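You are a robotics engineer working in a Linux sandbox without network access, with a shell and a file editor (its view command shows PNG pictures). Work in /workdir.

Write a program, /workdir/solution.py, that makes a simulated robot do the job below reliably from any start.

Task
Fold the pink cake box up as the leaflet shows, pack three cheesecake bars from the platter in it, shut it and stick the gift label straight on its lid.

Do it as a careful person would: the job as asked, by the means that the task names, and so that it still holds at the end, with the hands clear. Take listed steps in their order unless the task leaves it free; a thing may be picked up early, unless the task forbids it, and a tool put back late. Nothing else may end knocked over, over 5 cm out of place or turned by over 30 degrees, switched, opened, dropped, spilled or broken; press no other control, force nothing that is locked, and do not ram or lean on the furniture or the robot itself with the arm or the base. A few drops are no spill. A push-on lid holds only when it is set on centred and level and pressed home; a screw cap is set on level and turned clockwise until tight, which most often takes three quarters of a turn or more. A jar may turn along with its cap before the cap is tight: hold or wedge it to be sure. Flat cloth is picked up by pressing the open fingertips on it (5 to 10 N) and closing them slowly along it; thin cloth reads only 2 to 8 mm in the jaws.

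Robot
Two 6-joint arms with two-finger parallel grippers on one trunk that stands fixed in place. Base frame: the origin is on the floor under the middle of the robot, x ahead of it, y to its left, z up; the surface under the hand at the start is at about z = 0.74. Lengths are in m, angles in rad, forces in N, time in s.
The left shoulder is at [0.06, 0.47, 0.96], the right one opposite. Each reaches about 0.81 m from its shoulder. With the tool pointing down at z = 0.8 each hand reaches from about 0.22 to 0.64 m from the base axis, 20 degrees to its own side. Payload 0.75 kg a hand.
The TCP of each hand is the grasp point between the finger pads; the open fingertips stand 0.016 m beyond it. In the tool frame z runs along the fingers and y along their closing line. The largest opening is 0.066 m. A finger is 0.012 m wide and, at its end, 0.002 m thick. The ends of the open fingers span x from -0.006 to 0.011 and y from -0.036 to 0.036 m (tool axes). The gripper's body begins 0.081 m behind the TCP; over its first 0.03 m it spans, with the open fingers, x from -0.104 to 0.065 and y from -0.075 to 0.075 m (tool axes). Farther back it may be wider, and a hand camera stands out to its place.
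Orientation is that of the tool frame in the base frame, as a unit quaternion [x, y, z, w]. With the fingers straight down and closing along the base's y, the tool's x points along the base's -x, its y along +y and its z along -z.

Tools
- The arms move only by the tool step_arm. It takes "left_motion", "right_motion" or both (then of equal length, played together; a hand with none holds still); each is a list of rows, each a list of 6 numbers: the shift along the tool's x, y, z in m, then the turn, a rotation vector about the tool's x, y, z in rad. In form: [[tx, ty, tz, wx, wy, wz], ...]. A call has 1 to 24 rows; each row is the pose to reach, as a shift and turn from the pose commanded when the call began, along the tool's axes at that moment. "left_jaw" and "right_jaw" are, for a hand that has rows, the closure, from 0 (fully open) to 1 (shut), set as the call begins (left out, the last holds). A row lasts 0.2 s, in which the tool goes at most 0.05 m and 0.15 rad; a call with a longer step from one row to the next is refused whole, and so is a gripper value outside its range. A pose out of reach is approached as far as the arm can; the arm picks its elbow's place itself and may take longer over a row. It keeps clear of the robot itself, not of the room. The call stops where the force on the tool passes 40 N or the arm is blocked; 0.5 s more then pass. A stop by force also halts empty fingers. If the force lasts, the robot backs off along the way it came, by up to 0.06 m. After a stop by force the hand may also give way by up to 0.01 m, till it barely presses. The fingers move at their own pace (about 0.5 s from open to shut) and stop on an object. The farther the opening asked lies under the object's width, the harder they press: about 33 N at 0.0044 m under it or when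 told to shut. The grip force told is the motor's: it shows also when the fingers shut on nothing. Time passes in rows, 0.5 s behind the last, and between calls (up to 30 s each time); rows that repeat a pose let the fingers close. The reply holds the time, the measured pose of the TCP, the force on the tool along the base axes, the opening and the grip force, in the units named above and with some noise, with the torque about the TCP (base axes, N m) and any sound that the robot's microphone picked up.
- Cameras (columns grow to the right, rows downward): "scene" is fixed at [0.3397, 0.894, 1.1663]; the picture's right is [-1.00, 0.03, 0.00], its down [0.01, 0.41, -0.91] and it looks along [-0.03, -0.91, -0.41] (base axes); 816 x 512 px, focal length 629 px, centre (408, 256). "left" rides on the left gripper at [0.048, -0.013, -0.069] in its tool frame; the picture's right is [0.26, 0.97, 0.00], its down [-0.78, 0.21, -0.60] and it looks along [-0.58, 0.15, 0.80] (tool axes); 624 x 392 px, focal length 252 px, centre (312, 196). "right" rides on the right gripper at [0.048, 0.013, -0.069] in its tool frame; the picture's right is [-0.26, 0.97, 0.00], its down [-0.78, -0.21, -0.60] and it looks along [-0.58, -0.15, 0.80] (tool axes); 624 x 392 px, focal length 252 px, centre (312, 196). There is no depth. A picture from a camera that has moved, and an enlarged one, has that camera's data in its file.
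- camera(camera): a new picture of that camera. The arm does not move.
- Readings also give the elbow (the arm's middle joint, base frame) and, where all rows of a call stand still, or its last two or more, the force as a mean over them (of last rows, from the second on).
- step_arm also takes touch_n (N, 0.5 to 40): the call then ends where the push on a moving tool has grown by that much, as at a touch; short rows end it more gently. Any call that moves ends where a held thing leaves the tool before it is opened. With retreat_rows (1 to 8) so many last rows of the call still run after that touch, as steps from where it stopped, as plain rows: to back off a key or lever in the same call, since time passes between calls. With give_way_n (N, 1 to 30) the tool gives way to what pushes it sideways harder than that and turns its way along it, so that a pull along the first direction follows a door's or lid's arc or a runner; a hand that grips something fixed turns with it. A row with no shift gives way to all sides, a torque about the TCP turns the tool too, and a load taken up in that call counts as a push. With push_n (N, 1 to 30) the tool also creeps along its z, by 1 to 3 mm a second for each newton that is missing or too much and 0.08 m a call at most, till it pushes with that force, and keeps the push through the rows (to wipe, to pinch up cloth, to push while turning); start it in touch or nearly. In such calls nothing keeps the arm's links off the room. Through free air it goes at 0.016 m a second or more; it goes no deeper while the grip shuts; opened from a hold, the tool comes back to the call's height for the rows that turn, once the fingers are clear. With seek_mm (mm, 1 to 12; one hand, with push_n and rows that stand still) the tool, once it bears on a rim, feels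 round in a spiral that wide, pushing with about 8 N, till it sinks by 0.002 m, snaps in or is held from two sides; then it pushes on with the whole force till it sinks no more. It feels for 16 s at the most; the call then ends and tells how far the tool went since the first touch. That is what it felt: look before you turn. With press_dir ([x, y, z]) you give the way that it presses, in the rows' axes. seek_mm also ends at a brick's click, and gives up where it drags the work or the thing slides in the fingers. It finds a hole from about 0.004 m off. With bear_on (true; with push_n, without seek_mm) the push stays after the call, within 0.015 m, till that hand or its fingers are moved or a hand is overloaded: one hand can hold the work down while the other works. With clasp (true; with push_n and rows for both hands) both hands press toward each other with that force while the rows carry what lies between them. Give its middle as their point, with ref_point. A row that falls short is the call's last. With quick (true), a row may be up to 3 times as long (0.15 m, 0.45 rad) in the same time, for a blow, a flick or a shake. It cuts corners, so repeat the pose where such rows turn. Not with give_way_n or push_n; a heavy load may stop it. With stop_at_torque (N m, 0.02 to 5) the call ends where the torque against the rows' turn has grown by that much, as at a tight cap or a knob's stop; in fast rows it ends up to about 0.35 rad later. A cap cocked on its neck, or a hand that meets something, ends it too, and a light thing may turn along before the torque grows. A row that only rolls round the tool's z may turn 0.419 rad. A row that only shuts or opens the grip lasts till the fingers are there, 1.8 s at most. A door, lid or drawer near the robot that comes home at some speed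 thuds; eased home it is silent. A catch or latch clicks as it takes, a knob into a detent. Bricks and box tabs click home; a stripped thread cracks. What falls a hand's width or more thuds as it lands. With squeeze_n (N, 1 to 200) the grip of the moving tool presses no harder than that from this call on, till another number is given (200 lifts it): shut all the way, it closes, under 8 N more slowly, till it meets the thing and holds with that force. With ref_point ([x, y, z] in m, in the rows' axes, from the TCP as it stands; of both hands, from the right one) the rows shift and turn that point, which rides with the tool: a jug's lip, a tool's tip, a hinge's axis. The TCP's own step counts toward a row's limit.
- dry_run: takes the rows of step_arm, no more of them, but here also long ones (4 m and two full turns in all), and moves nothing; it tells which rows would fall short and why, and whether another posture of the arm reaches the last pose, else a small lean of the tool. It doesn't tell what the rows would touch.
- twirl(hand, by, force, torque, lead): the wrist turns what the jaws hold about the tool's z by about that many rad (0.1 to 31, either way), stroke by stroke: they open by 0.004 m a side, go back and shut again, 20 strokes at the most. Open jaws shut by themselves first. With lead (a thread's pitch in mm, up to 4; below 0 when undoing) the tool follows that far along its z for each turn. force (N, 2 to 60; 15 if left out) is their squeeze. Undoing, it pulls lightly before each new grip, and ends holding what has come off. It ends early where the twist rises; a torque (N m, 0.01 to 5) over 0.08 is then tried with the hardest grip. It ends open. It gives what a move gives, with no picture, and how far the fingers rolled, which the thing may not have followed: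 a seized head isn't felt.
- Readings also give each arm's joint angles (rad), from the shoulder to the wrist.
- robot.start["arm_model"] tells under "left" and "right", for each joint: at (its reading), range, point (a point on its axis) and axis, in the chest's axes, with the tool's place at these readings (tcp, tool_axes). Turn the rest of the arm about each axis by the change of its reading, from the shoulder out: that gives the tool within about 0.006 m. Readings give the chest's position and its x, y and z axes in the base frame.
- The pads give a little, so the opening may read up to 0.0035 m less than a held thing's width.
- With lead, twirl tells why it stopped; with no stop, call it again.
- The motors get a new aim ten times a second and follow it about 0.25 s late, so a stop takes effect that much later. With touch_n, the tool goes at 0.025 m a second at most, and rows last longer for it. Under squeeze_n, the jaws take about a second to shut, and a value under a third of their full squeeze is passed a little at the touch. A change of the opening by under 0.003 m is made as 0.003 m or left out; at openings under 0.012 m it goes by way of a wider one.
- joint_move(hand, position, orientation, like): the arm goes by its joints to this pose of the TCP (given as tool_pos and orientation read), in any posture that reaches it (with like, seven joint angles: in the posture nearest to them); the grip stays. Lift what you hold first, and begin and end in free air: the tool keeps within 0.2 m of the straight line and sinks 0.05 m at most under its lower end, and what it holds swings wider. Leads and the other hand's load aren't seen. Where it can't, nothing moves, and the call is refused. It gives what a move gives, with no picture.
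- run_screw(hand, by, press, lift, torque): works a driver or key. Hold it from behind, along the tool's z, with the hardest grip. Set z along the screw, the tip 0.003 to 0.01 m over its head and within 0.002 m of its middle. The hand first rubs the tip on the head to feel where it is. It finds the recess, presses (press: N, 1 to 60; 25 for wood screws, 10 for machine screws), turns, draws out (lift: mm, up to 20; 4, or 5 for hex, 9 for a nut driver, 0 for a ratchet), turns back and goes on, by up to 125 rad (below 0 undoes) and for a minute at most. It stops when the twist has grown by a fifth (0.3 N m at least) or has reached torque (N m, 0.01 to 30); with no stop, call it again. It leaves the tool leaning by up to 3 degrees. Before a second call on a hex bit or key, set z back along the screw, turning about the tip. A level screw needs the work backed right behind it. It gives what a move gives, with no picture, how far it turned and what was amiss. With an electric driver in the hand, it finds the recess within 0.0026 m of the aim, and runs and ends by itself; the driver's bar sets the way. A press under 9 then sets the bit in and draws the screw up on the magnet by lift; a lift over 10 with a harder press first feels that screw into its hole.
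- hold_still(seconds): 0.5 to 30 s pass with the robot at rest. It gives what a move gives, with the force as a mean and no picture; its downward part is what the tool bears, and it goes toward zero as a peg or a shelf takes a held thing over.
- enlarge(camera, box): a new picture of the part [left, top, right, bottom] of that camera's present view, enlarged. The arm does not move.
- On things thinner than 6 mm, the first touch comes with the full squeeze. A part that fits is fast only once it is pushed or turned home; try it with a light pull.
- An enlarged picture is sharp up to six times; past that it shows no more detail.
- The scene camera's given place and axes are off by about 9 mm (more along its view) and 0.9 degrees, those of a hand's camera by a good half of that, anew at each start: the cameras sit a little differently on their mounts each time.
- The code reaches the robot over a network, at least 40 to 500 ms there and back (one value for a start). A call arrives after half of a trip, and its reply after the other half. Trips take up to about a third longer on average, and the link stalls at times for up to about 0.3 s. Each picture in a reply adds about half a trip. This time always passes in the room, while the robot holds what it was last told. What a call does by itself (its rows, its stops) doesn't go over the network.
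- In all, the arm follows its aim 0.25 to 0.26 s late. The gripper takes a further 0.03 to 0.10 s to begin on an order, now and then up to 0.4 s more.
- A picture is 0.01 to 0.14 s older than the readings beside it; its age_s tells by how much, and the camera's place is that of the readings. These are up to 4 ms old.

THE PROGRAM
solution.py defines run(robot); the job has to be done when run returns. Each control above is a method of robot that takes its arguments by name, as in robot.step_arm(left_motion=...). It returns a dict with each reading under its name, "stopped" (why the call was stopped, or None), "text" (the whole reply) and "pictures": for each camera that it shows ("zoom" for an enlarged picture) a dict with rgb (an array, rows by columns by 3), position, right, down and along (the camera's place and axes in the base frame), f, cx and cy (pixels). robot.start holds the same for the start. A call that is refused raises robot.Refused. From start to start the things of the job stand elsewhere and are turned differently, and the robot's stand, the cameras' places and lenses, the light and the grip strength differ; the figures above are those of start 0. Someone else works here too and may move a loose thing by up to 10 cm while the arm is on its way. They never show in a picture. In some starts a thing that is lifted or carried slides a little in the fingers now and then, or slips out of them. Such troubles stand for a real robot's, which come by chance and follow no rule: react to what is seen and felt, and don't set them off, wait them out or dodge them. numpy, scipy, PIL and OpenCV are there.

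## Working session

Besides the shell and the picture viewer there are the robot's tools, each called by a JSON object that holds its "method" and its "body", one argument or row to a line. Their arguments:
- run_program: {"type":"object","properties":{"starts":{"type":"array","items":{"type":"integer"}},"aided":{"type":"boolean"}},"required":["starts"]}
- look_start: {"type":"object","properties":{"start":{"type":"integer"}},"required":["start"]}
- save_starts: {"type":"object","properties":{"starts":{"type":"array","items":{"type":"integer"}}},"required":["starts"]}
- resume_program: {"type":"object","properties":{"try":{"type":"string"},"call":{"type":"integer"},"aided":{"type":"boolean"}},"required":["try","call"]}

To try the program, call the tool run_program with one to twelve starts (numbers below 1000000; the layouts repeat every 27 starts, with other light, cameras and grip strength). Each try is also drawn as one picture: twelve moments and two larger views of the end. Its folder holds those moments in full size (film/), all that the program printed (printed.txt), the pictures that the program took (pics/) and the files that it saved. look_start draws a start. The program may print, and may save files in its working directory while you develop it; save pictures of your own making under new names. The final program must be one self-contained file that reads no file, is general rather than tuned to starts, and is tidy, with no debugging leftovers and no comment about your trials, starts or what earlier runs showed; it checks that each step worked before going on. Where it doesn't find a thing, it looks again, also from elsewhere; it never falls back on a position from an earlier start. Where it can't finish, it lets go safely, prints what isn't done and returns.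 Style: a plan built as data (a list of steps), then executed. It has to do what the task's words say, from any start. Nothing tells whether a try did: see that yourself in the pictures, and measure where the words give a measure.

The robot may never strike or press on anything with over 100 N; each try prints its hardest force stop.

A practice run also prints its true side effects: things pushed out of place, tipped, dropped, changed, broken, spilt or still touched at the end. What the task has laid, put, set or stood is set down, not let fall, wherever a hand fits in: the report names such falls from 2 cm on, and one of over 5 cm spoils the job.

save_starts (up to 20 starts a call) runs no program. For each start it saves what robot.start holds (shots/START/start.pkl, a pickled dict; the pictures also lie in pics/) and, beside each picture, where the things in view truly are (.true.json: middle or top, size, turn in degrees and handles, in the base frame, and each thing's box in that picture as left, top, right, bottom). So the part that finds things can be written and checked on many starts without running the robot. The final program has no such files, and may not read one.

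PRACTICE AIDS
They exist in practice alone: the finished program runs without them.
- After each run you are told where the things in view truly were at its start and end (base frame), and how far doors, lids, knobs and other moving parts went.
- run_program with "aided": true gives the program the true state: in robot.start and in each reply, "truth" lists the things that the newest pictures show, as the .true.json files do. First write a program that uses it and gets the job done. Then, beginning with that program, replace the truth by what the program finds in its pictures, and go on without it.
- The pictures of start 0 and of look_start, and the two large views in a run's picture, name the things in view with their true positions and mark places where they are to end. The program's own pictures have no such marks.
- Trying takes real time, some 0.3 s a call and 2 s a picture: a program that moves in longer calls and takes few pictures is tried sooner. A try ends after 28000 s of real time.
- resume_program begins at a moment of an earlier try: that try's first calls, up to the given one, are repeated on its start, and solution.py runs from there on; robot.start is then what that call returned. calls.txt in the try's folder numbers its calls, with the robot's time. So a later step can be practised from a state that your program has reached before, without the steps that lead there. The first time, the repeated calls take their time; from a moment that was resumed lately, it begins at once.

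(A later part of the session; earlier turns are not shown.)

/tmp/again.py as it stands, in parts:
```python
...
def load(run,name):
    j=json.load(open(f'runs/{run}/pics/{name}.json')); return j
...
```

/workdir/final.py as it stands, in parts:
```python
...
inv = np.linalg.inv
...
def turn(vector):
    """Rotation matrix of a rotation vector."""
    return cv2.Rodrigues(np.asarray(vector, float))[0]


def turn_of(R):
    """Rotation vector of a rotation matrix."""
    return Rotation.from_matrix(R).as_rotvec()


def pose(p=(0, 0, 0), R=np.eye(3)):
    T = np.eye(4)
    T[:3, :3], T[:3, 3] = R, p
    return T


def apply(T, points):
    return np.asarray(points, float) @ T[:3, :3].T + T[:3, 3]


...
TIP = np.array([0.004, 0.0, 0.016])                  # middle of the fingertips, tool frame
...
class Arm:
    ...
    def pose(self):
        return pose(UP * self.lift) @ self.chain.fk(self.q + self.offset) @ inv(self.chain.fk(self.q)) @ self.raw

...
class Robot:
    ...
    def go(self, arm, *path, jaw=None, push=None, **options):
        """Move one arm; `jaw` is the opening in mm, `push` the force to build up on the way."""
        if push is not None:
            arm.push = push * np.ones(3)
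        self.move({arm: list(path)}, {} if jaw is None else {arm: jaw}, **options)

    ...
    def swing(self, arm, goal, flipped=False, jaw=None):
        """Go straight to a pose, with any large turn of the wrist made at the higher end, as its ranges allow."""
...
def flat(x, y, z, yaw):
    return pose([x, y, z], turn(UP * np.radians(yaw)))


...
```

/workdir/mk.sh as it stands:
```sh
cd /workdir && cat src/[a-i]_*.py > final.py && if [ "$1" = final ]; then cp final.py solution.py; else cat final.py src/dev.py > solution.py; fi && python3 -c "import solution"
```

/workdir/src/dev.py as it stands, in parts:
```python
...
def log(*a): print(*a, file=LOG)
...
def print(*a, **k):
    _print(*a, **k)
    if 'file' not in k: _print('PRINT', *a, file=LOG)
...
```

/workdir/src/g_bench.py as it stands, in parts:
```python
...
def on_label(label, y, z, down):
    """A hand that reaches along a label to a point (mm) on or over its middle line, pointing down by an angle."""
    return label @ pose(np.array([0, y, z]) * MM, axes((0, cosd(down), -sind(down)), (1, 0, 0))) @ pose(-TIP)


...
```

```bash
cd /workdir; for s in 6 4 10 11; do echo "=== $s"; awk '/next 24:/{f=1} f' runs/084_start$s/log.txt | grep -v '^       ' | cut -c1-220 | head -40; done
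```

```text
=== 6
== call 1286 t=2031 next 24:stick the label on | F=89 B=91 lid=91 T=88 LFE=90 LBE=90 LW=89 LO=90 LT=85 LI=94 RFE=90 RBE=90 RW=89 RO=90 RT=94 RI=86 | 0.335 0.001 -91 tilt 0
STATION [  0.339   0.    -91.306] -> [  0.41   0.02 -90.  ]
  1287 step hover:1051<hold:1058 L[-241.9  -45.7  240.5] F[1 2 0] w0.0
  1288 step hover:1051<hold:1058 L[-93.9 -17.1 115.5] F[-2 -3  0] w0.0
  1289 came has_moved:1038<glance:1045 left
  1290 came has_moved:1038<glance:1045 scene
  1291 step hover:1053<hold:1058 L[-92.1 -15.4  83.2] F[0 0 1] w0.0
  1292 step hover:1053<hold:1058 L[-89.6 -19.3  79.1] F[0 1 2] w0.0
  1293 step hover:1053<hold:1058 L[-88.4 -21.1  77.5] F[-1  0  1] w0.0
  1294 step hold:1059<drag:1105 L[-86.6 -19.6  71.1] F[0 0 1] w0.0
  1295 step hold:1060<drag:1105 L[-86.9 -20.1  69.1] F[-1  0 13] w0.0
  1296 step hold:1062<drag:1105 L[-86.9 -20.2  69.2] F[-1  2  4] w0.0
  1297 step hover:1051<hold:1058 R[241.  -32.8 243.6] F[ 0  2 -1] w0.0
  1298 step hover:1051<hold:1058 R[ 88.  -18.2 118.7] F[ 1 -2  1] w0.0
  1299 step hover:1053<hold:1058 R[ 85.9 -17.8  83.7] F[1 1 0] w0.0
  1300 step hover:1053<hold:1058 R[ 86.  -19.7  79.2] F[0 0 1] w0.0
  1301 step hold:1059<drag:1105 R[ 85.9 -20.2  70.4] F[0 0 0] w0.0
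  1302 step hold:1060<drag:1105 R[ 86.9 -20.8  68.7] F[ 0  0 11] w0.0
  1303 step drag:1113<bring:1098 L[-101.7    7.5   65.3] F[-1 -2  1] w0.0 R[84.4  3.9 68.1] F[ 2 -5 10] w0.0
  1304 step drag:1113<bring:1098 L[-106.9   21.    61.9] F[-2 -2  5] w0.0 R[80.4 24.5 68.1] F[ 3 -5  9] w0.0
  1305 step drag:1113<bring:1098 L[-108.5   35.3   63.2] F[-2 -5  9] w0.0 R[74.9 41.9 68.1] F[ 4 -6  9] w0.0
  1306 step drag:1113<bring:1098 L[-114.6   52.4   63. ] F[-1 -4  7] w0.0 R[71.4 60.4 68. ] F[ 4 -4  6] w0.0
  1307 step drag:1117<bring:1098 L[-109.    54.5   81.5] F[ 0 -1 -1] w0.0 R[70.3 60.  79.5] F[-1  1 -2] w0.0
  1308 step drag:1117<bring:1098 L[-107.7   53.4  150.3] F[ 0  0 -2] w0.0 R[ 69.7  57.7 147.3] F[ 0  0 -2] w0.0
  1309 step park:961<look:1024 R[ 266.8 -116.5  230.2] F[ 1 -1  0] w65.8
  1310 step park:961<look:1024 R[ 270.  -114.3  228. ] F[ 1 -1 -1] w65.8
  1311 step park:961<look:1024 L[-224.6 -117.4  232.3] F[-1 -2  0] w65.9
  1312 step park:961<look:1024 L[-229.1 -114.5  230.7] F[ 0 -1  0] w65.9
  1313 came look:1025<bring:1099 scene
  1314 came look:1025<bring:1099 left
  1315 came look:1025<bring:1099 right
LOOK 1315 1638/0.94 cpu 1.2 err [64.5 16.8  8.9] lid-5 LT+5 LI-5 || F=89 B=91 lid=91 T=89 LFE=90 LBE=90 LW=89 LO=90 LT=84 LI=95 RFE=90 RBE=90 RW=89 RO=90 RT=93 RI=86 | 0.335 0.001 -91 tilt 0
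STATION [  0.399   0.018 -82.099] -> [  0.41   0.02 -90.  ]
  1316 step hover:1051<hold:1058 L[-233.4  -69.   243.5] F[1 2 0] w0.0
  1317 step hover:1051<hold:1058 L[-85.8 -20.2 114.6] F[-1 -1  0] w0.0
  1318 came has_moved:1038<glance:1045 left
  1319 came has_moved:1038<glance:1045 scene
  1320 step hover:1053<hold:1058 L[-84.1 -18.3  83.1] F[-1  0  2] w0.0
  1321 step hover:1053<hold:1058 L[-86.3 -20.7  79.6] F[0 1 1] w0.0
  1322 step hold:1059<drag:1105 L[-87.8 -22.   69.6] F[0 0 2] w0.0
=== 4
== call 1256 t=1937 next 24:stick the label on | F=89 B=91 lid=91 T=88 LFE=90 LBE=90 LW=89 LO=90 LT=88 LI=91 RFE=90 RBE=90 RW=89 RO=90 RT=87 RI=93 | 0.341 -0.001 -88 tilt 0
STATION [  0.34   -0.001 -88.333] -> [  0.41   0.02 -90.  ]
  1257 step hover:1051<hold:1058 L[-243.6  -32.3  242.7] F[1 1 0] w0.0
  1258 step hover:1051<hold:1058 L[-89.3 -17.9 114.4] F[-2 -2  0] w0.0
  1259 came has_moved:1038<glance:1045 left
  1260 came has_moved:1038<glance:1045 scene
  1261 step hover:1053<hold:1058 L[-87.5 -16.2  81. ] F[0 1 2] w0.0
  1262 step hover:1053<hold:1058 L[-88.5 -18.9  78.2] F[0 0 0] w0.0
  1263 step hover:1053<hold:1058 L[-87.6 -20.8  77.9] F[0 1 0] w0.0
  1264 step hold:1059<drag:1105 L[-86.6 -20.7  72. ] F[-1  0  1] w0.0
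  1265 step hold:1060<drag:1105 L[-87.  -20.6  69.6] F[0 1 8] w0.0
  1266 step hover:1051<hold:1058 R[236.7 -46.6 242.9] F[0 2 0] w0.0
  1267 step hover:1051<hold:1058 R[ 84.8 -17.8 115.6] F[ 2 -1  0] w0.0
  1268 step hover:1053<hold:1058 R[ 85.6 -18.2  82. ] F[0 0 2] w0.0
  1269 step hover:1053<hold:1058 R[ 85.7 -18.1  80.7] F[-1  0  1] w0.0
  1270 step hover:1053<hold:1058 R[ 87.1 -19.6  78.7] F[-1  1  2] w0.0
  1271 step hold:1059<drag:1105 R[ 87.3 -20.1  69.6] F[0 0 1] w0.0
  1272 step hold:1060<drag:1105 R[ 87.7 -20.6  68.9] F[ 0  0 13] w0.0
  1273 step hold:1062<drag:1105 R[ 87.8 -20.7  68.9] F[ 1 -1 10] w0.0
  1274 step drag:1113<bring:1098 L[-94.6   3.3  69.5] F[-1 -4  8] w0.0 R[87.7  5.6 66.8] F[ 1 -1  1] w0.0
  1275 step drag:1113<bring:1098 L[-98.8  18.9  69.4] F[-1 -5  9] w0.0 R[82.4 17.2 64.1] F[ 1 -3  4] w0.0
  1276 step drag:1113<bring:1098 L[-104.2   36.9   69.5] F[-2 -5  9] w0.0 R[76.6 32.3 63.8] F[ 3 -4  8] w0.0
  1277 step drag:1113<bring:1098 L[-108.9   56.8   69.4] F[-1 -5  9] w0.0 R[73.2 49.5 63. ] F[ 3 -4  8] w0.0
  1278 step drag:1117<bring:1098 L[-108.2   56.8   81.3] F[ 1  0 -2] w0.0 R[70.3 51.5 79.3] F[ 0  0 -2] w0.0
  1279 step drag:1117<bring:1098 L[-110.    55.8  151.2] F[ 0  0 -1] w0.0 R[ 70.4  49.9 148.4] F[ 0  0 -1] w0.0
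  1280 step park:961<look:1024 R[ 266.9 -118.3  229.8] F[ 1 -2  0] w65.8
  1281 step park:961<look:1024 R[ 270.8 -115.8  229. ] F[ 1 -1  0] w65.8
  1282 step park:961<look:1024 L[-226.6 -118.3  232.9] F[-1 -2 -1] w66.1
  1283 step park:961<look:1024 L[-230.4 -116.1  231.5] F[-1 -2 -1] w66.1
  1284 came look:1025<bring:1099 scene
  1285 came look:1025<bring:1099 left
  1286 came look:1025<bring:1099 right
LOOK 1286 1516/0.99 cpu 1.1 err [64.2 22.8 -6.7] LO-5 || F=89 B=91 lid=90 T=89 LFE=90 LBE=90 LW=89 LO=90 LT=88 LI=91 RFE=90 RBE=90 RW=89 RO=90 RT=86 RI=93 | 0.341 -0.001 -88 tilt 0
  1287 step seek_label:1012<peel_label:1537 R[470.4  62.4 357.6] F[ 0 -2  0] w65.8
  1289 came seek_label:1013<peel_label:1537 right
LABEL (array([ 0.481, -0.268]), -87.5) [[0.482, -0.27, 0.815], -87.0]
  1290 step peel_label:1539<stick_label:1558 R[291.9  32.3 162.4] F[ 1 -1  0] w28.0
  1292 step peel_label:1540<stick_label:1558 R[292.7  18.2 125.1] F[-1  1  2] w28.0
  1294 came find_again:1429<peel_label:1541 right
AGAIN False [ 0.4805 -0.268   0.815 ] -87.5
=== 10
== call 1456 t=2253 next 24:stick the label on | F=89 B=91 lid=91 T=88 LFE=90 LBE=90 LW=89 LO=90 LT=87 LI=92 RFE=90 RBE=90 RW=89 RO=90 RT=93 RI=87 | 0.349 -0.011 -89 tilt 0
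STATION [  0.353  -0.012 -89.735] -> [  0.41   0.02 -90.  ]
  1457 step hover:1051<hold:1058 L[-253.5  -54.9  240.7] F[1 2 0] w0.0
  1458 step hover:1051<hold:1058 L[-88.1 -21.  114.5] F[-2 -1  1] w0.0
  1459 came has_moved:1038<glance:1045 left
  1460 came has_moved:1038<glance:1045 scene
  1461 step hover:1053<hold:1058 L[-87.1 -19.9  81. ] F[0 0 1] w0.0
  1462 step hold:1059<drag:1105 L[-87.5 -20.3  70.3] F[0 1 1] w0.0
  1463 step hold:1060<drag:1105 L[-88.4 -21.8  67.6] F[-1  1  9] w0.0
  1464 step hover:1051<hold:1058 R[230.1 -58.3 242.9] F[-1  2  0] w0.0
  1465 step hover:1051<hold:1058 R[ 87.4 -20.4 119.1] F[ 1 -2  0] w0.0
  1466 step hover:1053<hold:1058 R[ 86.7 -20.3  85. ] F[-1  0  2] w0.0
  1467 step hover:1053<hold:1058 R[ 87.5 -19.2  81.3] F[0 0 2] w0.0
  1468 step hover:1053<hold:1058 R[ 86.8 -20.2  79.7] F[-1  0  1] w0.0
  1469 step hold:1059<drag:1105 R[ 87.5 -20.2  69.8] F[0 0 1] w0.0
  1470 step hold:1060<drag:1105 R[ 87.2 -20.4  68.9] F[ 0  0 13] w0.0
  1471 step hold:1062<drag:1105 R[ 87.2 -20.3  69. ] F[ 1 -1 10] w0.0
  1472 step drag:1113<bring:1098 L[-110.2    2.4   60. ] F[-2 -2  1] w0.0 R[80.6  0.3 69.3] F[ 1 -3  3] w0.0
  1473 step drag:1113<bring:1098 L[-120.4   17.5   54.9] F[ 0 -2  1] w0.0 R[73.  14.6 65.7] F[ 1 -2  2] w0.0
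  1474 step drag:1113<bring:1098 L[-131.4   32.    50.1] F[-2 -2  1] w0.0 R[64.3 29.4 65.8] F[ 4 -4  9] w0.0
  1475 step drag:1113<bring:1098 L[-139.7   37.    43.5] F[-1 -2  0] w0.0 R[59.1 37.2 66.1] F[ 4 -5 10] w0.0
  1476 step drag:1117<bring:1098 L[-121.9   40.1   78.7] F[-1  0 -1] w0.0 R[57.9 37.9 79.5] F[ 1  1 -2] w0.0
  1477 step drag:1117<bring:1098 L[-121.3   39.9  149.5] F[ 0 -1 -2] w0.0 R[ 58.3  37.9 149.9] F[ 1  1 -1] w0.0
  1478 step park:961<look:1024 R[ 268.1 -118.7  230.1] F[ 0 -2  0] w65.9
  1479 step park:961<look:1024 R[ 272.2 -115.2  230.9] F[ 0 -1 -1] w65.9
  1480 step park:961<look:1024 L[-227.5 -118.2  230. ] F[-1 -1  0] w65.9
  1481 step park:961<look:1024 L[-231.1 -115.9  228.7] F[-1 -1 -1] w65.9
  1482 came look:1025<bring:1099 scene
  1483 came look:1025<bring:1099 left
  1484 came look:1025<bring:1099 right
LOOK 1484 1524/1.00 cpu 1.1 err [34.9 18.8  8.7] lid-6 T+5 || F=89 B=91 lid=91 T=88 LFE=90 LBE=90 LW=89 LO=90 LT=87 LI=92 RFE=90 RBE=90 RW=89 RO=90 RT=92 RI=87 | 0.349 -0.011 -89 tilt 0
STATION [  0.384   0.008 -80.297] -> [  0.41   0.02 -90.  ]
  1485 step hover:1051<hold:1058 L[-244.7  -44.5  242.3] F[0 2 1] w0.0
  1486 step hover:1051<hold:1058 L[-87.7 -22.3 111.6] F[-2 -1  1] w0.0
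  1487 came has_moved:1038<glance:1045 left
  1488 came has_moved:1038<glance:1045 scene
  1489 step hover:1053<hold:1058 L[-85.9 -20.8  79.6] F[1 0 1] w0.0
  1490 step hold:1059<drag:1105 L[-86.  -22.5  69.7] F[0 0 1] w0.0
  1491 step hold:1060<drag:1105 L[-86.3 -22.3  68.7] F[-1 -1 13] w0.0
  1492 step hold:1062<drag:1105 L[-87.6 -22.8  67.8] F[-1  0  6] w0.0
=== 11
== call 1326 t=1983 next 24:stick the label on | F=89 B=91 lid=91 T=89 LFE=90 LBE=90 LW=89 LO=90 LT=92 LI=87 RFE=90 RBE=90 RW=89 RO=90 RT=82 RI=98 | 0.347 0.004 -88 tilt 0
STATION [  0.347  -0.    -89.127] -> [  0.41   0.02 -90.  ]
  1327 step hover:1051<hold:1058 L[-244.5  -46.3  242.8] F[0 2 1] w0.0
  1328 step hover:1051<hold:1058 L[-89.7 -18.8 118.9] F[-2 -2  1] w0.0
  1329 came has_moved:1038<glance:1045 left
  1330 came has_moved:1038<glance:1045 scene
  1331 step hover:1053<hold:1058 L[-88.8 -17.8  85.9] F[0 0 2] w0.0
  1332 step hover:1053<hold:1058 L[-88.7 -18.8  81.6] F[0 0 1] w0.0
  1333 step hover:1053<hold:1058 L[-87.7 -19.7  79.9] F[0 0 1] w0.0
  1334 step hold:1059<drag:1105 L[-87.1 -19.1  69.6] F[0 1 1] w0.0
  1335 step hold:1060<drag:1105 L[-87.9 -19.5  68.3] F[ 0  2 11] w0.0
  1336 step hover:1051<hold:1058 R[240.3 -52.2 241.2] F[0 2 0] w0.0
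  1337 step hover:1051<hold:1058 R[ 88.2 -21.2 115. ] F[ 2 -2  0] w0.0
  1338 step hover:1053<hold:1058 R[ 87.6 -20.1  81.9] F[-1  0  0] w0.0
  1339 step hover:1053<hold:1058 R[ 87.9 -20.5  78.8] F[ 1 -1  2] w0.0
  1340 step hover:1053<hold:1058 R[ 88.9 -23.8  76. ] F[ 0 -2  0] w0.0
  1341 step hold:1059<drag:1105 R[ 88.3 -20.8  70.8] F[ 1 -1  2] w0.0
  1342 step hold:1060<drag:1105 R[ 88.3 -20.9  68.1] F[ 1 -1 13] w0.0
  1343 step hold:1062<drag:1105 R[ 88.8 -20.8  68.1] F[ 1 -1  5] w0.0
  1344 step drag:1113<bring:1098 L[-96.7   4.2  68.6] F[ 0 -3  7] w0.0 R[88.3  7.4 65. ] F[ 2 -3  0] w0.0
  1345 step drag:1113<bring:1098 L[-106.    23.    63.8] F[-2 -3  6] w0.0 R[83.  21.5 64.3] F[ 2 -4  4] w0.0
  1346 step drag:1113<bring:1098 L[-112.1   38.8   62.9] F[-2 -5  8] w0.0 R[76.9 37.2 64.2] F[ 6 -7 10] w0.0
  1347 step drag:1113<bring:1098 L[-115.2   47.6   62.9] F[-2 -4  8] w0.0 R[74.  46.5 64.6] F[ 6 -6 12] w0.0
  1348 step drag:1117<bring:1098 L[-110.5   47.6   78.5] F[-1  1 -1] w0.0 R[70.5 49.3 81.4] F[ 1 -1 -2] w0.0
  1349 step drag:1117<bring:1098 L[-109.5   47.3  148.6] F[ 0  0 -2] w0.0 R[ 70.5  48.5 152. ] F[ 0  0 -1] w0.0
  1350 step park:961<look:1024 R[ 267.2 -114.4  233.2] F[ 1 -2 -1] w66.0
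  1351 step park:961<look:1024 R[ 271.6 -112.3  231.4] F[ 2 -1  0] w66.0
  1352 step park:961<look:1024 L[-227.2 -117.6  230.7] F[ 0 -1  0] w65.7
  1353 step park:961<look:1024 L[-230.9 -114.5  229.2] F[ 0 -1 -1] w65.7
  1354 came look:1025<bring:1099 scene
  1355 came look:1025<bring:1099 left
  1356 came look:1025<bring:1099 right
LOOK 1356 1613/0.99 cpu 1.3 err [54.9 15.4 -2.9] T-10 RT+8 RI-8 || F=89 B=91 lid=78 T=100 LFE=90 LBE=90 LW=89 LO=90 LT=92 LI=87 RFE=90 RBE=90 RW=89 RO=90 RT=81 RI=98 | 0.347 0.004 -88 tilt 0
  1357 step seek_label:1012<peel_label:1537 R[474.7  36.2 361.1] F[ 0 -2 -2] w66.0
  1359 came seek_label:1013<peel_label:1537 right
LABEL (array([ 0.4 , -0.41]), -117.0) [[0.408, -0.407, 0.815], -116.0]
  1360 step peel_label:1539<stick_label:1558 R[395.4 -54.4 162. ] F[0 0 1] w28.1
  1362 step peel_label:1540<stick_label:1558 R[389.4 -67.  124.6] F[0 0 1] w28.1
  1364 step peel_label:1540<stick_label:1558 R[391.6 -69.7 122.5] F[-1  1 -2] w28.1
  1366 step peel_label:1540<stick_label:1558 R[392.3 -70.3 123.2] F[-1  0 -2] w28.1
```

```bash
cd /workdir; python3 - <<'E'
import json
t=json.load(open('shots/6/pics/000_scene.true.json')) if __import__('os').path.exists('shots/6/pics/000_scene.true.json') else None
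import glob
print(glob.glob('shots/6/*')+glob.glob('shots/6/pics/*'))
t=t['things'] if isinstance(t,dict) else t
for x in t:
    if not x['name'].startswith('pink cake box') or x['name']=='pink cake box': print(x)
E
```

```text
['shots/6/start.pkl', 'shots/6/pics', 'shots/6/pics/000_scene.png', 'shots/6/pics/000_left.json', 'shots/6/pics/000_left.png', 'shots/6/pics/000_scene.json', 'shots/6/pics/000_scene.true.json', 'shots/6/pics/000_right.true.json', 'shots/6/pics/000_right.png', 'shots/6/pics/000_left.true.json', 'shots/6/pics/000_right.json']
{'name': 'pink cake box', 'centre': [0.353, 0.017, 0.741], 'size': [0.186, 0.113, 0.003], 'yaw': -44.0, 'tilt': 0, 'foot_top_z': [0.74, 0.743], 'box': [435, 302, 569, 377]}
{'name': 'cheesecake bar', 'centre': [0.64, 0.398, 0.758], 'size': [0.086, 0.04, 0.025], 'yaw': -65.0, 'tilt': 0, 'foot_top_z': [0.746, 0.771], 'box': [108, 389, 172, 451]}
{'name': 'cheesecake bar', 'centre': [0.568, 0.367, 0.758], 'size': [0.086, 0.04, 0.025], 'yaw': -69.0, 'tilt': 0, 'foot_top_z': [0.746, 0.771], 'box': [178, 390, 240, 453]}
{'name': 'cheesecake bar', 'centre': [0.496, 0.337, 0.758], 'size': [0.086, 0.04, 0.025], 'yaw': -64.0, 'tilt': 0, 'foot_top_z': [0.746, 0.771], 'box': [254, 392, 303, 455]}
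{'name': 'gift label', 'centre': [0.418, -0.374, 0.815], 'size': [0.07, 0.09, 0.0], 'yaw': -85.0, 'tilt': 0, 'foot_top_z': [0.814, 0.816], 'box': [508, 195, 563, 212]}
```

```bash
cd /workdir; for s in 6 11 7; do echo "=== $s"; awk '/^LABEL/{n++} n>=2' runs/084_start$s/log.txt | grep -v '^       ' | cut -c1-260 | head -48; done
```

```text
=== 6
LABEL (array([ 0.417, -0.371]), -85.5) [[0.418, -0.374, 0.815], -85.0]
  1373 step peel_label:1539<stick_label:1558 R[384.5 -95.3 166.2] F[0 1 1] w27.8
  1375 step peel_label:1540<stick_label:1558 R[ 384.2 -108.6  127.9] F[0 0 1] w27.8
  1377 step peel_label:1540<stick_label:1558 R[ 385.  -110.3  124.9] F[0 0 0] w27.8
  1379 step peel_label:1540<stick_label:1558 R[ 387.2 -110.4  124.1] F[-1 -1  1] w27.8
  1381 came find_again:1429<peel_label:1541 right
AGAIN (array([ 0.4218, -0.3726,  0.815 ]), -85.5) [ 0.4172 -0.3714  0.815 ] -85.5
  1382 step peel_label:1542<stick_label:1558 R[393.4 -75.3  93.8] F[1 0 1] w27.8
  1384 step peel_label:1542<stick_label:1558 R[391.7 -72.5  93.1] F[ 0 -1  0] w27.8
  1386 step peel_label:1542<stick_label:1558 R[393.  -73.7  91.2] F[ 0 -1  0] w27.8
  1388 step peel_label:1543<stick_label:1558 R[389.4 -59.1  72.9] F[ 0 -2  1] w27.8
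  1390 step peel_label:1543<stick_label:1558 R[393.1 -58.   73.1] F[ 1 -1  0] w27.8
  1392 step peel_label:1543<stick_label:1558 R[391.2 -55.2  75.8] F[ 0 -1  1] w27.8
  1394 step peel_label:1544<stick_label:1558 R[390.  -51.3  86.9] F[  3 -10  20] w0.2 stops so far: 1, the hardest at 40 N stopped in row 3 (right hand): the force on the tool passed its limit at 40 N (the readings are from after the stop); the commanded pose 
  1396 join peel_label:1544<stick_label:1558 stops so far: 1, the hardest at 40 N
  1397 join peel_label:1544<stick_label:1558 stops so far: 1, the hardest at 40 N
  1398 step peel_label:1544<stick_label:1558 L[-243.1  -80.7  232.2] F[0 0 1] w65.9 stops so far: 1, the hardest at 40 N
PRINT stick the label on: a move fell short: stopped in row 3 (right hand): the force on the tool passed its limit at 40 N (the readings are from after the stop); the commanded pose is now the measured one
  1400 join withdraw:966<carry_out:1648 stops so far: 1, the hardest at 40 N
  1401 join withdraw:966<carry_out:1648 stops so far: 1, the hardest at 40 N
  1402 step withdraw:970<carry_out:1648 R[389.  -54.2  87.7] F[0 0 0] w0.0 stops so far: 1, the hardest at 40 N
  1403 step withdraw:971<carry_out:1648 R[385.7 -94.6 144.1] F[0 3 0] w0.0 stops so far: 1, the hardest at 40 N
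  1404 step withdraw:972<carry_out:1648 R[385.9 -95.  144. ] F[ 0  2 -1] w0.0 stops so far: 1, the hardest at 40 N
  1405 step park:961<look:1024 R[ 256.7 -141.2  228.2] F[ 1 -2  0] w65.9 stops so far: 1, the hardest at 40 N
  1406 step park:961<look:1024 L[-242.9  -80.7  230.9] F[0 1 0] w65.9 stops so far: 1, the hardest at 40 N
  1407 came look:1025<carry_out:1651 scene
  1408 came look:1025<carry_out:1651 left
  1409 came look:1025<carry_out:1651 right
LOOK 1409 1739/0.99 cpu 0.7 err [67.6 18.6  7.4] lid-5 LT+6 LI-5 || F=89 B=91 lid=90 T=89 LFE=90 LBE=90 LW=89 LO=90 LT=84 LI=95 RFE=90 RBE=90 RW=89 RO=90 RT=93 RI=86 | 0.335 0.001 -91 tilt 0
  1410 step seek_label:1012<peel_label:1537 R[467.3 -29.3 360.7] F[ 0 -3 -2] w65.9 stops so far: 1, the hardest at 40 N
  1412 came seek_label:1013<peel_label:1537 right
  1413 step seek_label:1012<peel_label:1537 R[556.8 -37.4 359.8] F[ 0 -3 -2] w65.9 stops so far: 1, the hardest at 40 N
  1415 came seek_label:1013<peel_label:1537 right
  1416 step seek_label:1012<peel_label:1537 R[646.8 -47.9 359.1] F[-2 -1 -2] w65.9 stops so far: 1, the hardest at 40 N
  1418 came seek_label:1013<peel_label:1537 right
  1419 step seek_label:1012<peel_label:1537 R[377.4 -18.7 360.4] F[ 1 -2 -3] w65.9 stops so far: 1, the hardest at 40 N
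  1421 came seek_label:1013<peel_label:1537 right
  1422 step seek_label:1012<peel_label:1537 R[ 450.  -197.8  361.4] F[0 0 1] w65.9 stops so far: 1, the hardest at 40 N
  1424 came seek_label:1013<peel_label:1537 right
  1425 step seek_label:1012<peel_label:1537 R[464.1 -58.1 359.1] F[ 0 -3 -1] w65.9 stops so far: 1, the hardest at 40 N
  1427 came seek_label:1013<peel_label:1537 right
LABEL False [[0.379, -0.423, 1.063], -151.0]
PRINT stick the label on: the label is not in sight
  1428 join withdraw:966<carry_out:1648 stops so far: 1, the hardest at 40 N
  1429 join withdraw:966<carry_out:1648 stops so far: 1, the hardest at 40 N
  1430 step park:961<look:1024 R[ 255.1 -139.4  229.3] F[0 1 2] w65.9 stops so far: 1, the hardest at 40 N
  1431 step park:961<look:1024 L[-243.2  -82.2  230.4] F[-1 -2 -1] w65.9 stops so far: 1, the hardest at 40 N
  1432 came look:1025<carry_out:1651 scene
=== 11
LABEL (array([ 0.4 , -0.41]), -117.0) [[0.408, -0.407, 0.815], -116.0]
  1360 step peel_label:1539<stick_label:1558 R[395.4 -54.4 162. ] F[0 0 1] w28.1
  1362 step peel_label:1540<stick_label:1558 R[389.4 -67.  124.6] F[0 0 1] w28.1
  1364 step peel_label:1540<stick_label:1558 R[391.6 -69.7 122.5] F[-1  1 -2] w28.1
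  1366 step peel_label:1540<stick_label:1558 R[392.3 -70.3 123.2] F[-1  0 -2] w28.1
  1368 came find_again:1429<peel_label:1541 right
AGAIN (array([ 0.406 , -0.4125,  0.815 ]), -117.0) [ 0.3998 -0.4104  0.815 ] -117.0
  1369 step peel_label:1542<stick_label:1558 R[411.4 -34.4  97.2] F[ 1 -2  1] w28.1
  1371 step peel_label:1542<stick_label:1558 R[410.1 -34.1  94.3] F[ 2 -2  0] w28.1
  1373 step peel_label:1542<stick_label:1558 R[409.4 -34.   93.3] F[ 1 -1  2] w28.1
  1375 step peel_label:1543<stick_label:1558 R[417.1 -20.2  74. ] F[ 2 -2  1] w28.1
  1377 step peel_label:1544<stick_label:1558 R[417.  -13.9  86.4] F[  3 -15  30] w0.0
  1379 step peel_label:1545<stick_label:1558 R[417.5 -15.  140.1] F[ 0 -1 -2] w0.0
  1381 step peel_label:1546<stick_label:1558 R[417.3 -14.7 175.1] F[ 1  1 -3] w0.0
  1383 step stick_label:1561<carry_out:1644 R[ 18.8 -26.5 165.4] F[ 3 -1  0] w0.0
  1385 step stick_label:1562<carry_out:1644 R[ 18.6 -20.7 129. ] F[0 0 1] w0.0
  1387 step stick_label:1562<carry_out:1644 R[ 19.5 -20.9 127.2] F[0 0 1] w0.0
  1389 step stick_label:1562<carry_out:1644 R[ 20.2 -21.  126.6] F[0 0 1] w0.0
  1391 step label_over_lid:1550<stick_label:1564 L[-222.3 -111.6  236.2] F[1 1 0] w65.7
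  1393 step label_over_lid:1550<stick_label:1564 L[-32.4  19.7 187.6] F[-2 -2 -1] w65.7
  1395 came label_over_lid:1551<stick_label:1564 left
OVERLID (array([ 0.4056, -0.0066,  0.8497]), -92.5) [[0.406, 0.0, 0.85], -92.0, 33] box [  0.4019   0.0194 -90.8533] [0.347, 0.004, 0.741] -88.0
  1396 step stick_label:1565<carry_out:1644 R[ 23.8 -27.7  75.7] F[1 0 2] w0.0
  1398 step hover:1051<hold:1058 L[ 13.8  20.6 112.9] F[-2 -3 -1] w0.0
  1399 step hover:1053<hold:1058 L[14.8 20.6 80.5] F[0 0 1] w0.0
  1400 step hold:1059<stick_label:1566 L[14.5 20.3 70.8] F[ 0 -1  2] w0.0
  1402 step hold:1060<stick_label:1566 L[14.9 20.2 69.3] F[ 0  2 11] w0.0
  1404 step stick_label:1567<carry_out:1644 R[ 23.8 -26.8  75.9] F[ 0  1 -2] w11.9
  1406 step stick_label:1568<carry_out:1644 R[ 17.2 -73.7  68. ] F[-4  1 -1] w11.9
  1408 step stick_label:1569<carry_out:1644 R[ 22.5 -62.4 122.8] F[ 1  0 -2] w11.9
  1410 step park:961<stick_label:1570 R[ 273.8 -104.8  229.2] F[0 0 1] w66.0
  1412 step let_go:1073<stick_label:1571 L[14.6 19.2 68.2] F[-1  0  6] w0.0
  1414 step let_go:1074<stick_label:1571 L[15.2 18.3 77.8] F[-1 -1 -1] w0.0
  1416 step stick_label:1574<carry_out:1644 L[18.5 35.2 66.5] F[-6 -5  6] w0.0
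  1418 step stick_label:1575<carry_out:1644 L[18.7 35.5 66.4] F[-4 -2 12] w0.0
  1420 step stick_label:1576<carry_out:1644 L[17.9 34.7 71.3] F[ 0  0 -1] w0.0
  1422 step stick_label:1574<carry_out:1644 L[17.5 12.1 70.1] F[-1  0  5] w0.0
  1424 step stick_label:1575<carry_out:1644 L[17.2 11.4 65.5] F[-1  1 11] w0.0
  1426 step stick_label:1576<carry_out:1644 L[19.   6.5 72.6] F[ 1  0 -2] w0.0
  1428 step stick_label:1574<carry_out:1644 L[20.  -6.9 66.1] F[0 0 1] w0.0
  1430 step stick_label:1575<carry_out:1644 L[19.9 -7.5 64.7] F[-1  0  8] w0.0
  1432 step stick_label:1576<carry_out:1644 L[18.2 -9.  73.4] F[ 0 -1 -1] w0.0
  1434 step stick_label:1574<carry_out:1644 L[ 20.8 -22.5  66.7] F[0 1 1] w0.0
  1436 step stick_label:1575<carry_out:1644 L[ 20.4 -22.8  64. ] F[ 0  1 12] w0.0
  1438 step stick_label:1576<carry_out:1644 L[ 20.1 -23.5  75.3] F[1 2 0] w0.0
  1440 step stick_label:1574<carry_out:1644 L[ 20.8 -39.6  65.3] F[0 0 1] w0.0
  1442 step stick_label:1575<carry_out:1644 L[ 20.5 -39.9  63.4] F[1 1 7] w0.0
  1444 step stick_label:1576<carry_out:1644 L[ 20.1 -39.9  73.6] F[ 0  0 -2] w0.0
=== 7
LABEL (array([ 0.61 , -0.279]), -119.0) [[0.612, -0.272, 0.815], -119.0]
  1269 step peel_label:1539<stick_label:1558 R[276.3 125.9 161.9] F[ 2 -2  0] w27.9
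  1271 step peel_label:1540<stick_label:1558 R[267.3 120.3 128.4] F[0 2 1] w27.9
  1273 step peel_label:1540<stick_label:1558 R[265.  118.9 123.2] F[ 1 -1  1] w27.9
  1275 step peel_label:1540<stick_label:1558 R[265.6 118.5 121.8] F[ 1 -2  0] w27.9
  1277 came find_again:1429<peel_label:1541 right
AGAIN (array([ 0.6085, -0.2764,  0.815 ]), -119.0) [ 0.6102 -0.2785  0.815 ] -119.0
  1278 step peel_label:1542<stick_label:1558 R[278.3 147.1  95.3] F[ 1 -2  1] w27.9
  1280 step peel_label:1542<stick_label:1558 R[278.1 147.6  94.2] F[ 2 -2  0] w27.9
  1282 step peel_label:1542<stick_label:1558 R[276.7 149.1  93.9] F[0 1 1] w27.9
  1284 step peel_label:1543<stick_label:1558 R[287.8 157.8  73.1] F[ 2 -3  1] w27.9
  1286 step peel_label:1543<stick_label:1558 R[286.7 159.9  74.4] F[ 1 -2  0] w27.9
  1288 step peel_label:1544<stick_label:1558 R[288.7 164.7  87.7] F[ 2 -8 12] w0.0
  1290 step peel_label:1545<stick_label:1558 R[289.3 163.6 139.9] F[-1  1 -1] w0.0
  1292 step peel_label:1546<stick_label:1558 R[288.8 164.  172.5] F[ 0  0 -2] w0.0
  1294 step stick_label:1561<carry_out:1644 R[ 18.3 -26.8 165.4] F[ 3 -1  1] w0.0
  1296 step stick_label:1562<carry_out:1644 R[ 18.3 -22.5 128.4] F[0 0 1] w0.0
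  1298 step stick_label:1562<carry_out:1644 R[ 20.4 -22.8 123.8] F[1 0 0] w0.0
  1300 step stick_label:1562<carry_out:1644 R[ 21.4 -22.5 122.7] F[ 2 -1  0] w0.0
  1302 step label_over_lid:1550<stick_label:1564 L[-228.  -102.4  237. ] F[0 2 0] w66.0
  1304 step label_over_lid:1550<stick_label:1564 L[-30.3  18.2 189.6] F[-2 -1  0] w66.0
  1306 came label_over_lid:1551<stick_label:1564 left
OVERLID (array([ 0.4154, -0.0033,  0.8469]), -87.3) [[0.416, 0.001, 0.844], -87.0, 33] box [  0.4058   0.0193 -87.3384] [0.406, 0.023, 0.741] -87.0
  1307 step stick_label:1565<carry_out:1644 R[ 18.9 -28.5  77.1] F[ 1  0 -1] w0.0
  1309 step hover:1051<hold:1058 L[ 15.9  16.7 113.1] F[-2 -2  0] w0.0
  1310 step hover:1053<hold:1058 L[16.2 18.1 80.9] F[0 1 0] w0.0
  1311 step hover:1053<hold:1058 L[15.7 17.2 78.7] F[1 0 1] w0.0
  1312 step hover:1053<hold:1058 L[16.1 17.1 77.3] F[0 1 1] w0.0
  1313 step hold:1059<stick_label:1566 L[15.4 17.1 69.6] F[-1 -1  1] w0.0
  1315 step hold:1060<stick_label:1566 L[14.9 16.9 68.7] F[ 1 -1 11] w0.0
  1317 step stick_label:1567<carry_out:1644 R[ 18.2 -25.7  80.2] F[-1  0 -1] w12.1
  1319 step stick_label:1568<carry_out:1644 R[ 13.5 -69.   69.9] F[-3  2 -2] w12.1
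  1321 step stick_label:1569<carry_out:1644 R[ 19.1 -59.8 125.2] F[ 0 -1 -2] w12.1
  1323 step park:961<stick_label:1570 R[ 263.6 -121.1  232.4] F[0 0 1] w66.0
  1325 step let_go:1073<stick_label:1571 L[14.6 16.3 67.6] F[-1 -2  1] w0.0
  1327 step let_go:1074<stick_label:1571 L[15.5 18.  79.8] F[ 0  0 -1] w0.0
  1329 step stick_label:1574<carry_out:1644 L[16.7 35.1 66.3] F[-4 -3  3] w0.0
  1331 step stick_label:1575<carry_out:1644 L[17.9 36.4 66.1] F[-2 -2 12] w0.0
  1333 step stick_label:1576<carry_out:1644 L[18.  35.7 77. ] F[ 0  0 -1] w0.0
  1335 step stick_label:1574<carry_out:1644 L[18.   8.2 67.3] F[-1  0  1] w0.0
  1337 step stick_label:1575<carry_out:1644 L[17.3  7.9 65. ] F[-1 -1  9] w0.0
  1339 step stick_label:1576<carry_out:1644 L[18.6  8.  74.8] F[1 0 0] w0.0
  1341 step stick_label:1574<carry_out:1644 L[19.7 -4.7 68.7] F[0 0 0] w0.0
  1343 step stick_label:1575<carry_out:1644 L[18.1 -5.9 64.4] F[0 0 6] w0.0
  1345 step stick_label:1576<carry_out:1644 L[18.8 -5.5 72.9] F[ 0  1 -1] w0.0
  1347 step stick_label:1574<carry_out:1644 L[ 18.9 -20.7  66.4] F[0 0 1] w0.0
  1349 step stick_label:1575<carry_out:1644 L[ 17.7 -21.6  63.5] F[0 1 9] w0.0
  1351 step stick_label:1576<carry_out:1644 L[ 17.7 -21.4  74. ] F[-1  0 -1] w0.0
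```

```bash
cd /workdir; cat > devcfg.py <<'E'
STOP = 0; LIMIT = 4200; PEEK = []; HOOK = ''
AFTER = '''
bot = job.bot; right = bot.right
label = flat(0.288, -0.389, 0.815, -75)
bot.swing(right, on_label(label, 30, 110, 70), jaw=50)
bot.go(right, right.goal)
for yaw in (-75, -100):
  label = flat(0.288, -0.389, 0.815, yaw)
  for down in (45, 52, 60, 65, 70, 75, 80):
    for z in (0, 15, 60):
        ys = np.arange(40, -75, -5)
        rows = [inv(right.command) @ on_label(label, y, z, down) for y in ys]
        r = bot.api.dry_run(right_motion=[np.r_[T[:3, 3], turn_of(T[:3, :3])].tolist() for T in rows])
        log('DRY', yaw, down, z, r['text'][:400].replace(chr(10), ' | '))
'''
E
sh mk.sh; rm -f log.txt
```

```text
(no output)
```

{"method": "run_program", "body": {
  "starts": [10],
  "aided": true
}}

```text
start 10: the program ran to its end; ended at 17 s after 46 calls; force stops 0; side effects: none; picture: runs/085_start10/film.png
truly, at the start (base frame, m): pink cake box middle [0.451, -0.049, 0.741], turned 138.0 degrees; cheesecake bar middle [0.457, 0.436, 0.758], turned 138.0 degrees; pink cake box inside top [0.448, -0.052, 0.743], turned 138.0 degrees; cheesecake bar middle [0.347, 0.326, 0.758], turned 137.0 degrees; cheesecake bar middle [0.402, 0.381, 0.758], turned 133.0 degrees; gift label middle [0.288, -0.389, 0.815], turned -75.0 degrees; pink cake box right back ear middle [0.307, -0.037, 0.741], turned to 0.0 degrees (shut 90.0, open 0.0); pink cake box back wall middle [0.392, -0.115, 0.741], turned to -0.0 degrees (shut 90.0, open 0.0); pink cake box right lid wing middle [0.255, -0.109, 0.741], turned to 0.0 degrees (shut 90.0, open 0.0); pink cake box right outer wall middle [0.358, 0.035, 0.741], turned to -0.0 degrees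 (shut 90.0, open 0.0); pink cake box lid middle [0.334, -0.179, 0.741], turned to -0.0 degrees (shut 90.0, open 0.0); pink cake box right wall top middle [0.332, 0.058, 0.741], turned to 0.0 degrees (shut 90.0, open 0.0); pink cake box right inner wall middle [0.306, 0.081, 0.741], turned to 0.0 degrees (shut 90.0, open 0.0); pink cake box left back ear middle [0.478, -0.19, 0.741], turned to 0.0 degrees (shut 90.0, open 0.0); pink cake box right front ear middle [0.423, 0.092, 0.741], turned to -0.0 degrees (shut 90.0, open 0.0); pink cake box tuck flap middle [0.279, -0.24, 0.741], turned to -0.0 degrees (shut 90.0, open 0.0)
truly, at the end (base frame, m): pink cake box middle [0.451, -0.049, 0.741], turned 138.0 degrees; cheesecake bar middle [0.457, 0.436, 0.758], turned 138.0 degrees; pink cake box inside top [0.448, -0.052, 0.743], turned 138.0 degrees; cheesecake bar middle [0.347, 0.326, 0.758], turned 137.0 degrees; cheesecake bar middle [0.402, 0.381, 0.758], turned 133.0 degrees; gift label middle [0.288, -0.389, 0.815], turned -75.0 degrees; label feeder middle [0.325, -0.379, 0.777], turned -75.0 degrees; pink cake box tuck flap middle [0.279, -0.24, 0.741], turned to -0.0 degrees (shut 90.0, open 0.0); pink cake box left lid wing middle [0.412, -0.249, 0.741], turned to 0.0 degrees (shut 90.0, open 0.0); pink cake box lid middle [0.334, -0.179, 0.741], turned to -0.0 degrees (shut 90.0, open 0.0); pink cake box left back ear middle [0.478, -0.19, 0.741], turned to 0.0 degrees (shut 90.0, open 0.0); pink cake box right lid wing middle [0.255, -0.109, 0.741], turned to 0.0 degrees (shut 90.0, open 0.0); pink cake box back wall middle [0.392, -0.115, 0.741], turned to -0.0 degrees (shut 90.0, open 0.0); pink cake box right front ear middle [0.423, 0.092,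 0.741], turned to -0.0 degrees (shut 90.0, open 0.0); pink cake box right inner wall middle [0.306, 0.081, 0.741], turned to 0.0 degrees (shut 90.0, open 0.0); pink cake box right wall top middle [0.332, 0.058, 0.741], turned to 0.0 degrees (shut 90.0, open 0.0)
truly, parts that move: pink cake box right back ear turns from 90 (shut) to 0 (open) degrees: 0 at the start, 0 to 0 on the way, 0 at the end; pink cake box back wall turns from 90 (shut) to 0 (open) degrees: -0 at the start, -0 to -0 on the way, -0 at the end; pink cake box right lid wing turns from 90 (shut) to 0 (open) degrees: 0 at the start, 0 to 0 on the way, 0 at the end; pink cake box right outer wall turns from 90 (shut) to 0 (open) degrees: -0 at the start, -0 to -0 on the way, -0 at the end; pink cake box lid turns from 90 (shut) to 0 (open) degrees: -0 at the start, -0 to -0 on the way, -0 at the end; pink cake box right wall top turns from 90 (shut) to 0 (open) degrees: 0 at the start, 0 to 0 on the way, 0 at the end; pink cake box right inner wall turns from 90 (shut) to 0 (open) degrees: 0 at the start, 0 to 0 on the way, 0 at the end; pink cake box left back ear turns from 90 (shut) to 0 (open) degrees: 0 at the start, 0 to 0 on the way, 0 at the end
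END step 0 t=9 real 27 |  | 0.451 -0.049 138 tilt 0
```

```bash
cd /workdir; grep DRY runs/085_start10/log.txt | cut -c1-330
```

```text
DRY -75 45 0 right hand would fall short: row 1, 2, 3, 4, 5, 6, 7, 8, 9, 10, 11, 12, 13, 14, 15, 16, 17, 18, 19, 20, 21, 22, 23 (row 1: the arm can't take that pose from this posture; short by 0.046 m and 0.157 rad; no clear posture reaches the last pose from here)
DRY -75 45 15 right hand would fall short: row 1, 2, 3, 4, 5, 6, 9, 10, 11, 12, 13, 14, 15, 16, 17, 18, 19, 20, 21, 22, 23 (row 1: the arm can't take that pose from this posture; short by 0.033 m and 0.122 rad; no clear posture reaches the last pose from here)
DRY -75 45 60 right hand would fall short: row 1, 2, 3, 12, 13, 14, 15, 16, 17, 18, 19, 20, 21, 22, 23 (row 1: the arm can't take that pose from this posture; short by 0.009 m and 0.07 rad; no clear posture reaches the last pose from here; it does with the tool turned by [-0.349, 0.297, -0.262] rad about the base axes)
DRY -75 52 0 right hand would fall short: row 1, 2, 3, 4, 10, 11, 12, 13, 14, 15, 16, 17, 18, 19, 20, 21, 22, 23 (row 1: the arm can't take that pose from this posture; short by 0.028 m and 0.07 rad; no clear posture reaches the last pose from here)
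DRY -75 52 15 right hand would fall short: row 1, 2, 3, 4, 10, 11, 12, 13, 14, 15, 16, 17, 18, 19, 20, 21, 22, 23 (row 1: the arm can't take that pose from this posture; short by 0.021 m and 0.052 rad; no clear posture reaches the last pose from here)
DRY -75 52 60 right hand would fall short: row 15, 16, 17, 18, 19, 20, 21, 22, 23 (row 15: the arm would meet the robot's body; short by 0.004 m and 0.0 rad; no clear posture reaches the last pose from here; it does with the tool turned by [-0.384, 0.279, -0.227] rad about the base axes)
DRY -75 60 0 right hand would fall short: row 1, 2, 3, 12, 13, 14, 15, 16, 17, 18, 19, 20, 21, 22, 23 (row 1: the arm can't take that pose from this posture; short by 0.008 m and 0.017 rad; no clear posture reaches the last pose from here)
DRY -75 60 15 right hand would fall short: row 13, 14, 15, 16, 17, 18, 19, 20, 21, 22, 23 (row 13: the arm would meet the robot's body; short by 0.007 m and 0.0 rad; no clear posture reaches the last pose from here; it does with the tool turned by [-0.14, 0.506, 0.0] rad about the base axes)
DRY -75 60 60 right hand would fall short: row 20, 21, 22, 23 (row 20: the arm would meet the robot's body; short by 0.004 m and 0.0 rad; no clear posture reaches the last pose from here; it does with the tool turned by [-0.209, 0.14, -0.087] rad about the base axes)
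DRY -75 65 0 right hand would fall short: row 13, 14, 15, 16, 17, 18, 19, 20, 21, 22, 23 (row 13: the arm would meet the robot's body; short by 0.004 m and 0.0 rad; no clear posture reaches the last pose from here; it does with the tool turned by [-0.14, 0.506, 0.0] rad about the base axes)
DRY -75 65 15 right hand would fall short: row 15, 16, 17, 18, 19, 20, 21, 22, 23 (row 15: the arm would meet the robot's body; short by 0.008 m and 0.0 rad; no clear posture reaches the last pose from here; it does with the tool turned by [-0.419, 0.279, -0.157] rad about the base axes)
DRY -75 65 60 every row is in reach
DRY -75 70 0 right hand would fall short: row 15, 16, 17, 18, 19, 20, 21, 22, 23 (row 15: the arm would meet the robot's body; short by 0.004 m and 0.0 rad; no clear posture reaches the last pose from here; it does with the tool turned by [-0.14, 0.506, 0.0] rad about the base axes)
DRY -75 70 15 right hand would fall short: row 17, 18, 19, 20, 21, 22, 23 (row 17: the arm would meet the robot's body; short by 0.006 m and 0.0 rad; no clear posture reaches the last pose from here; it does with the tool turned by [-0.436, 0.262, -0.122] rad about the base axes)
DRY -75 70 60 every row is in reach
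DRY -75 75 0 right hand would fall short: row 17, 18, 19, 20, 21, 22, 23 (row 17: the arm would meet the robot's body; short by 0.004 m and 0.0 rad; no clear posture reaches the last pose from here; it does with the tool turned by [-0.436, 0.262, -0.087] rad about the base axes)
DRY -75 75 15 right hand would fall short: row 19, 20, 21, 22, 23 (row 19: the arm would meet the robot's body; short by 0.005 m and 0.0 rad; no clear posture reaches the last pose from here; it does with the tool turned by [-0.227, 0.14, -0.052] rad about the base axes)
DRY -75 75 60 every row is in reach
DRY -75 80 0 right hand would fall short: row 20, 21, 22, 23 (row 20: the arm would meet the robot's body; short by 0.008 m and 0.0 rad; no clear posture reaches the last pose from here; it does with the tool turned by [-0.227, 0.14, -0.035] rad about the base axes)
DRY -75 80 15 right hand would fall short: row 22, 23 (row 22: the arm would meet the robot's body; short by 0.006 m and 0.0 rad; no clear posture reaches the last pose from here; it does with the tool turned by [-0.227, 0.14, -0.035] rad about the base axes)
DRY -75 80 60 every row is in reach
DRY -100 45 0 right hand would fall short: row 7, 8, 9, 10, 11, 12, 13, 14, 15, 16, 17, 18, 19, 20, 21, 22, 23 (row 7: the arm would meet the robot's body; short by 0.006 m and 0.0 rad; no clear posture reaches the last pose from here)
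DRY -100 45 15 right hand would fall short: row 16, 17, 18, 19, 20, 21, 22, 23 (row 16: the arm would meet the robot's body; short by 0.003 m and 0.0 rad; no clear posture reaches the last pose from here)
DRY -100 45 60 every row is in reach
DRY -100 52 0 right hand would fall short: row 16, 17, 18, 19, 20, 21, 22, 23 (row 16: the arm would meet the robot's body; short by 0.006 m and 0.0 rad; no clear posture reaches the last pose from here)
DRY -100 52 15 right hand would fall short: row 19, 20, 21, 22, 23 (row 19: the arm would meet the robot's body; short by 0.004 m and 0.0 rad; no clear posture reaches the last pose from here)
DRY -100 52 60 every row is in reach
DRY -100 60 0 right hand would fall short: row 18, 19, 20, 21, 22, 23 (row 18: the arm would meet the robot's body; short by 0.004 m and 0.0 rad; no clear posture reaches the last pose from here)
DRY -100 60 15 right hand would fall short: row 23 (row 23: the arm would meet the robot's body; short by 0.007 m and 0.0 rad; no clear posture reaches the last pose from here; it does with the tool turned by [0.052, 0.262, 0.0] rad about the base axes)
DRY -100 60 60 every row is in reach
DRY -100 65 0 right hand would fall short: row 20, 21, 22, 23 (row 20: the arm would meet the robot's body; short by 0.004 m and 0.0 rad; no clear posture reaches the last pose from here)
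DRY -100 65 15 every row is in reach
DRY -100 65 60 every row is in reach
DRY -100 70 0 right hand would fall short: row 21, 22, 23 (row 21: the arm would meet the robot's body; short by 0.004 m and 0.0 rad; no clear posture reaches the last pose from here; it does with the tool turned by [-0.279, 0.419, -0.122] rad about the base axes)
DRY -100 70 15 every row is in reach
DRY -100 70 60 every row is in reach
DRY -100 75 0 right hand would fall short: row 23 (row 23: the arm would meet the robot's body; short by 0.007 m and 0.0 rad; no clear posture reaches the last pose from here; it does with the tool turned by [-0.14, 0.209, -0.052] rad about the base axes)
DRY -100 75 15 every row is in reach
DRY -100 75 60 every row is in reach
DRY -100 80 0 every row is in reach
DRY -100 80 15 every row is in reach
DRY -100 80 60 every row is in reach
```

```bash
cd /workdir; cat > devcfg.py <<'E'
STOP = 0; LIMIT = 4200; PEEK = []; HOOK = ''
AFTER = '''
bot = job.bot; right = bot.right
label = flat(0.288, -0.389, 0.815, -75)
bot.swing(right, on_label(label, 30, 110, 70), jaw=50)
bot.go(right, right.goal)
for X, Y, yaw in ((0.288, -0.389, -75), (0.28, -0.41, -90), (0.28, -0.33, -65), (0.28, -0.27, -90), (0.28, -0.3, -122)):
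  label = flat(X, Y, 0.815, yaw)
  for down in (45, 55, 65):
    out = []
    for slant in (-40, -30, -20, 0, 20, 30, 40):
        ys = np.arange(0, -75, -5)
        S = pose(TIP) @ pose(R=turn([0, -np.radians(slant), 0])) @ pose(-TIP)
        rows = [inv(right.command) @ on_label(label, y, z, d) @ S for y, z, d in [(0, 90, 70), (0, 40, down)] + [(y, 0, down) for y in ys]]
        r = bot.api.dry_run(right_motion=[np.r_[T[:3, 3], turn_of(T[:3, :3])].tolist() for T in rows])
        m = re.search(r'short: row ([0-9, ]+)', r['text'])
        bad = [int(n) for n in m.group(1).replace(',', ' ').split()] if m else []
        good = [y for i, y in enumerate(ys) if i + 3 not in bad]
        out.append(f'{slant}: {max(good) if good else None}..{min(good) if good else None}')
    log('DRY', X, Y, yaw, down, ' | '.join(out), apply(inv(label) @ on_label(label, 0, 0, down) @ S, [0, 0, -0.2]).round(3))
'''
E
sh mk.sh; rm -f log.txt
```

```text
(no output)
```

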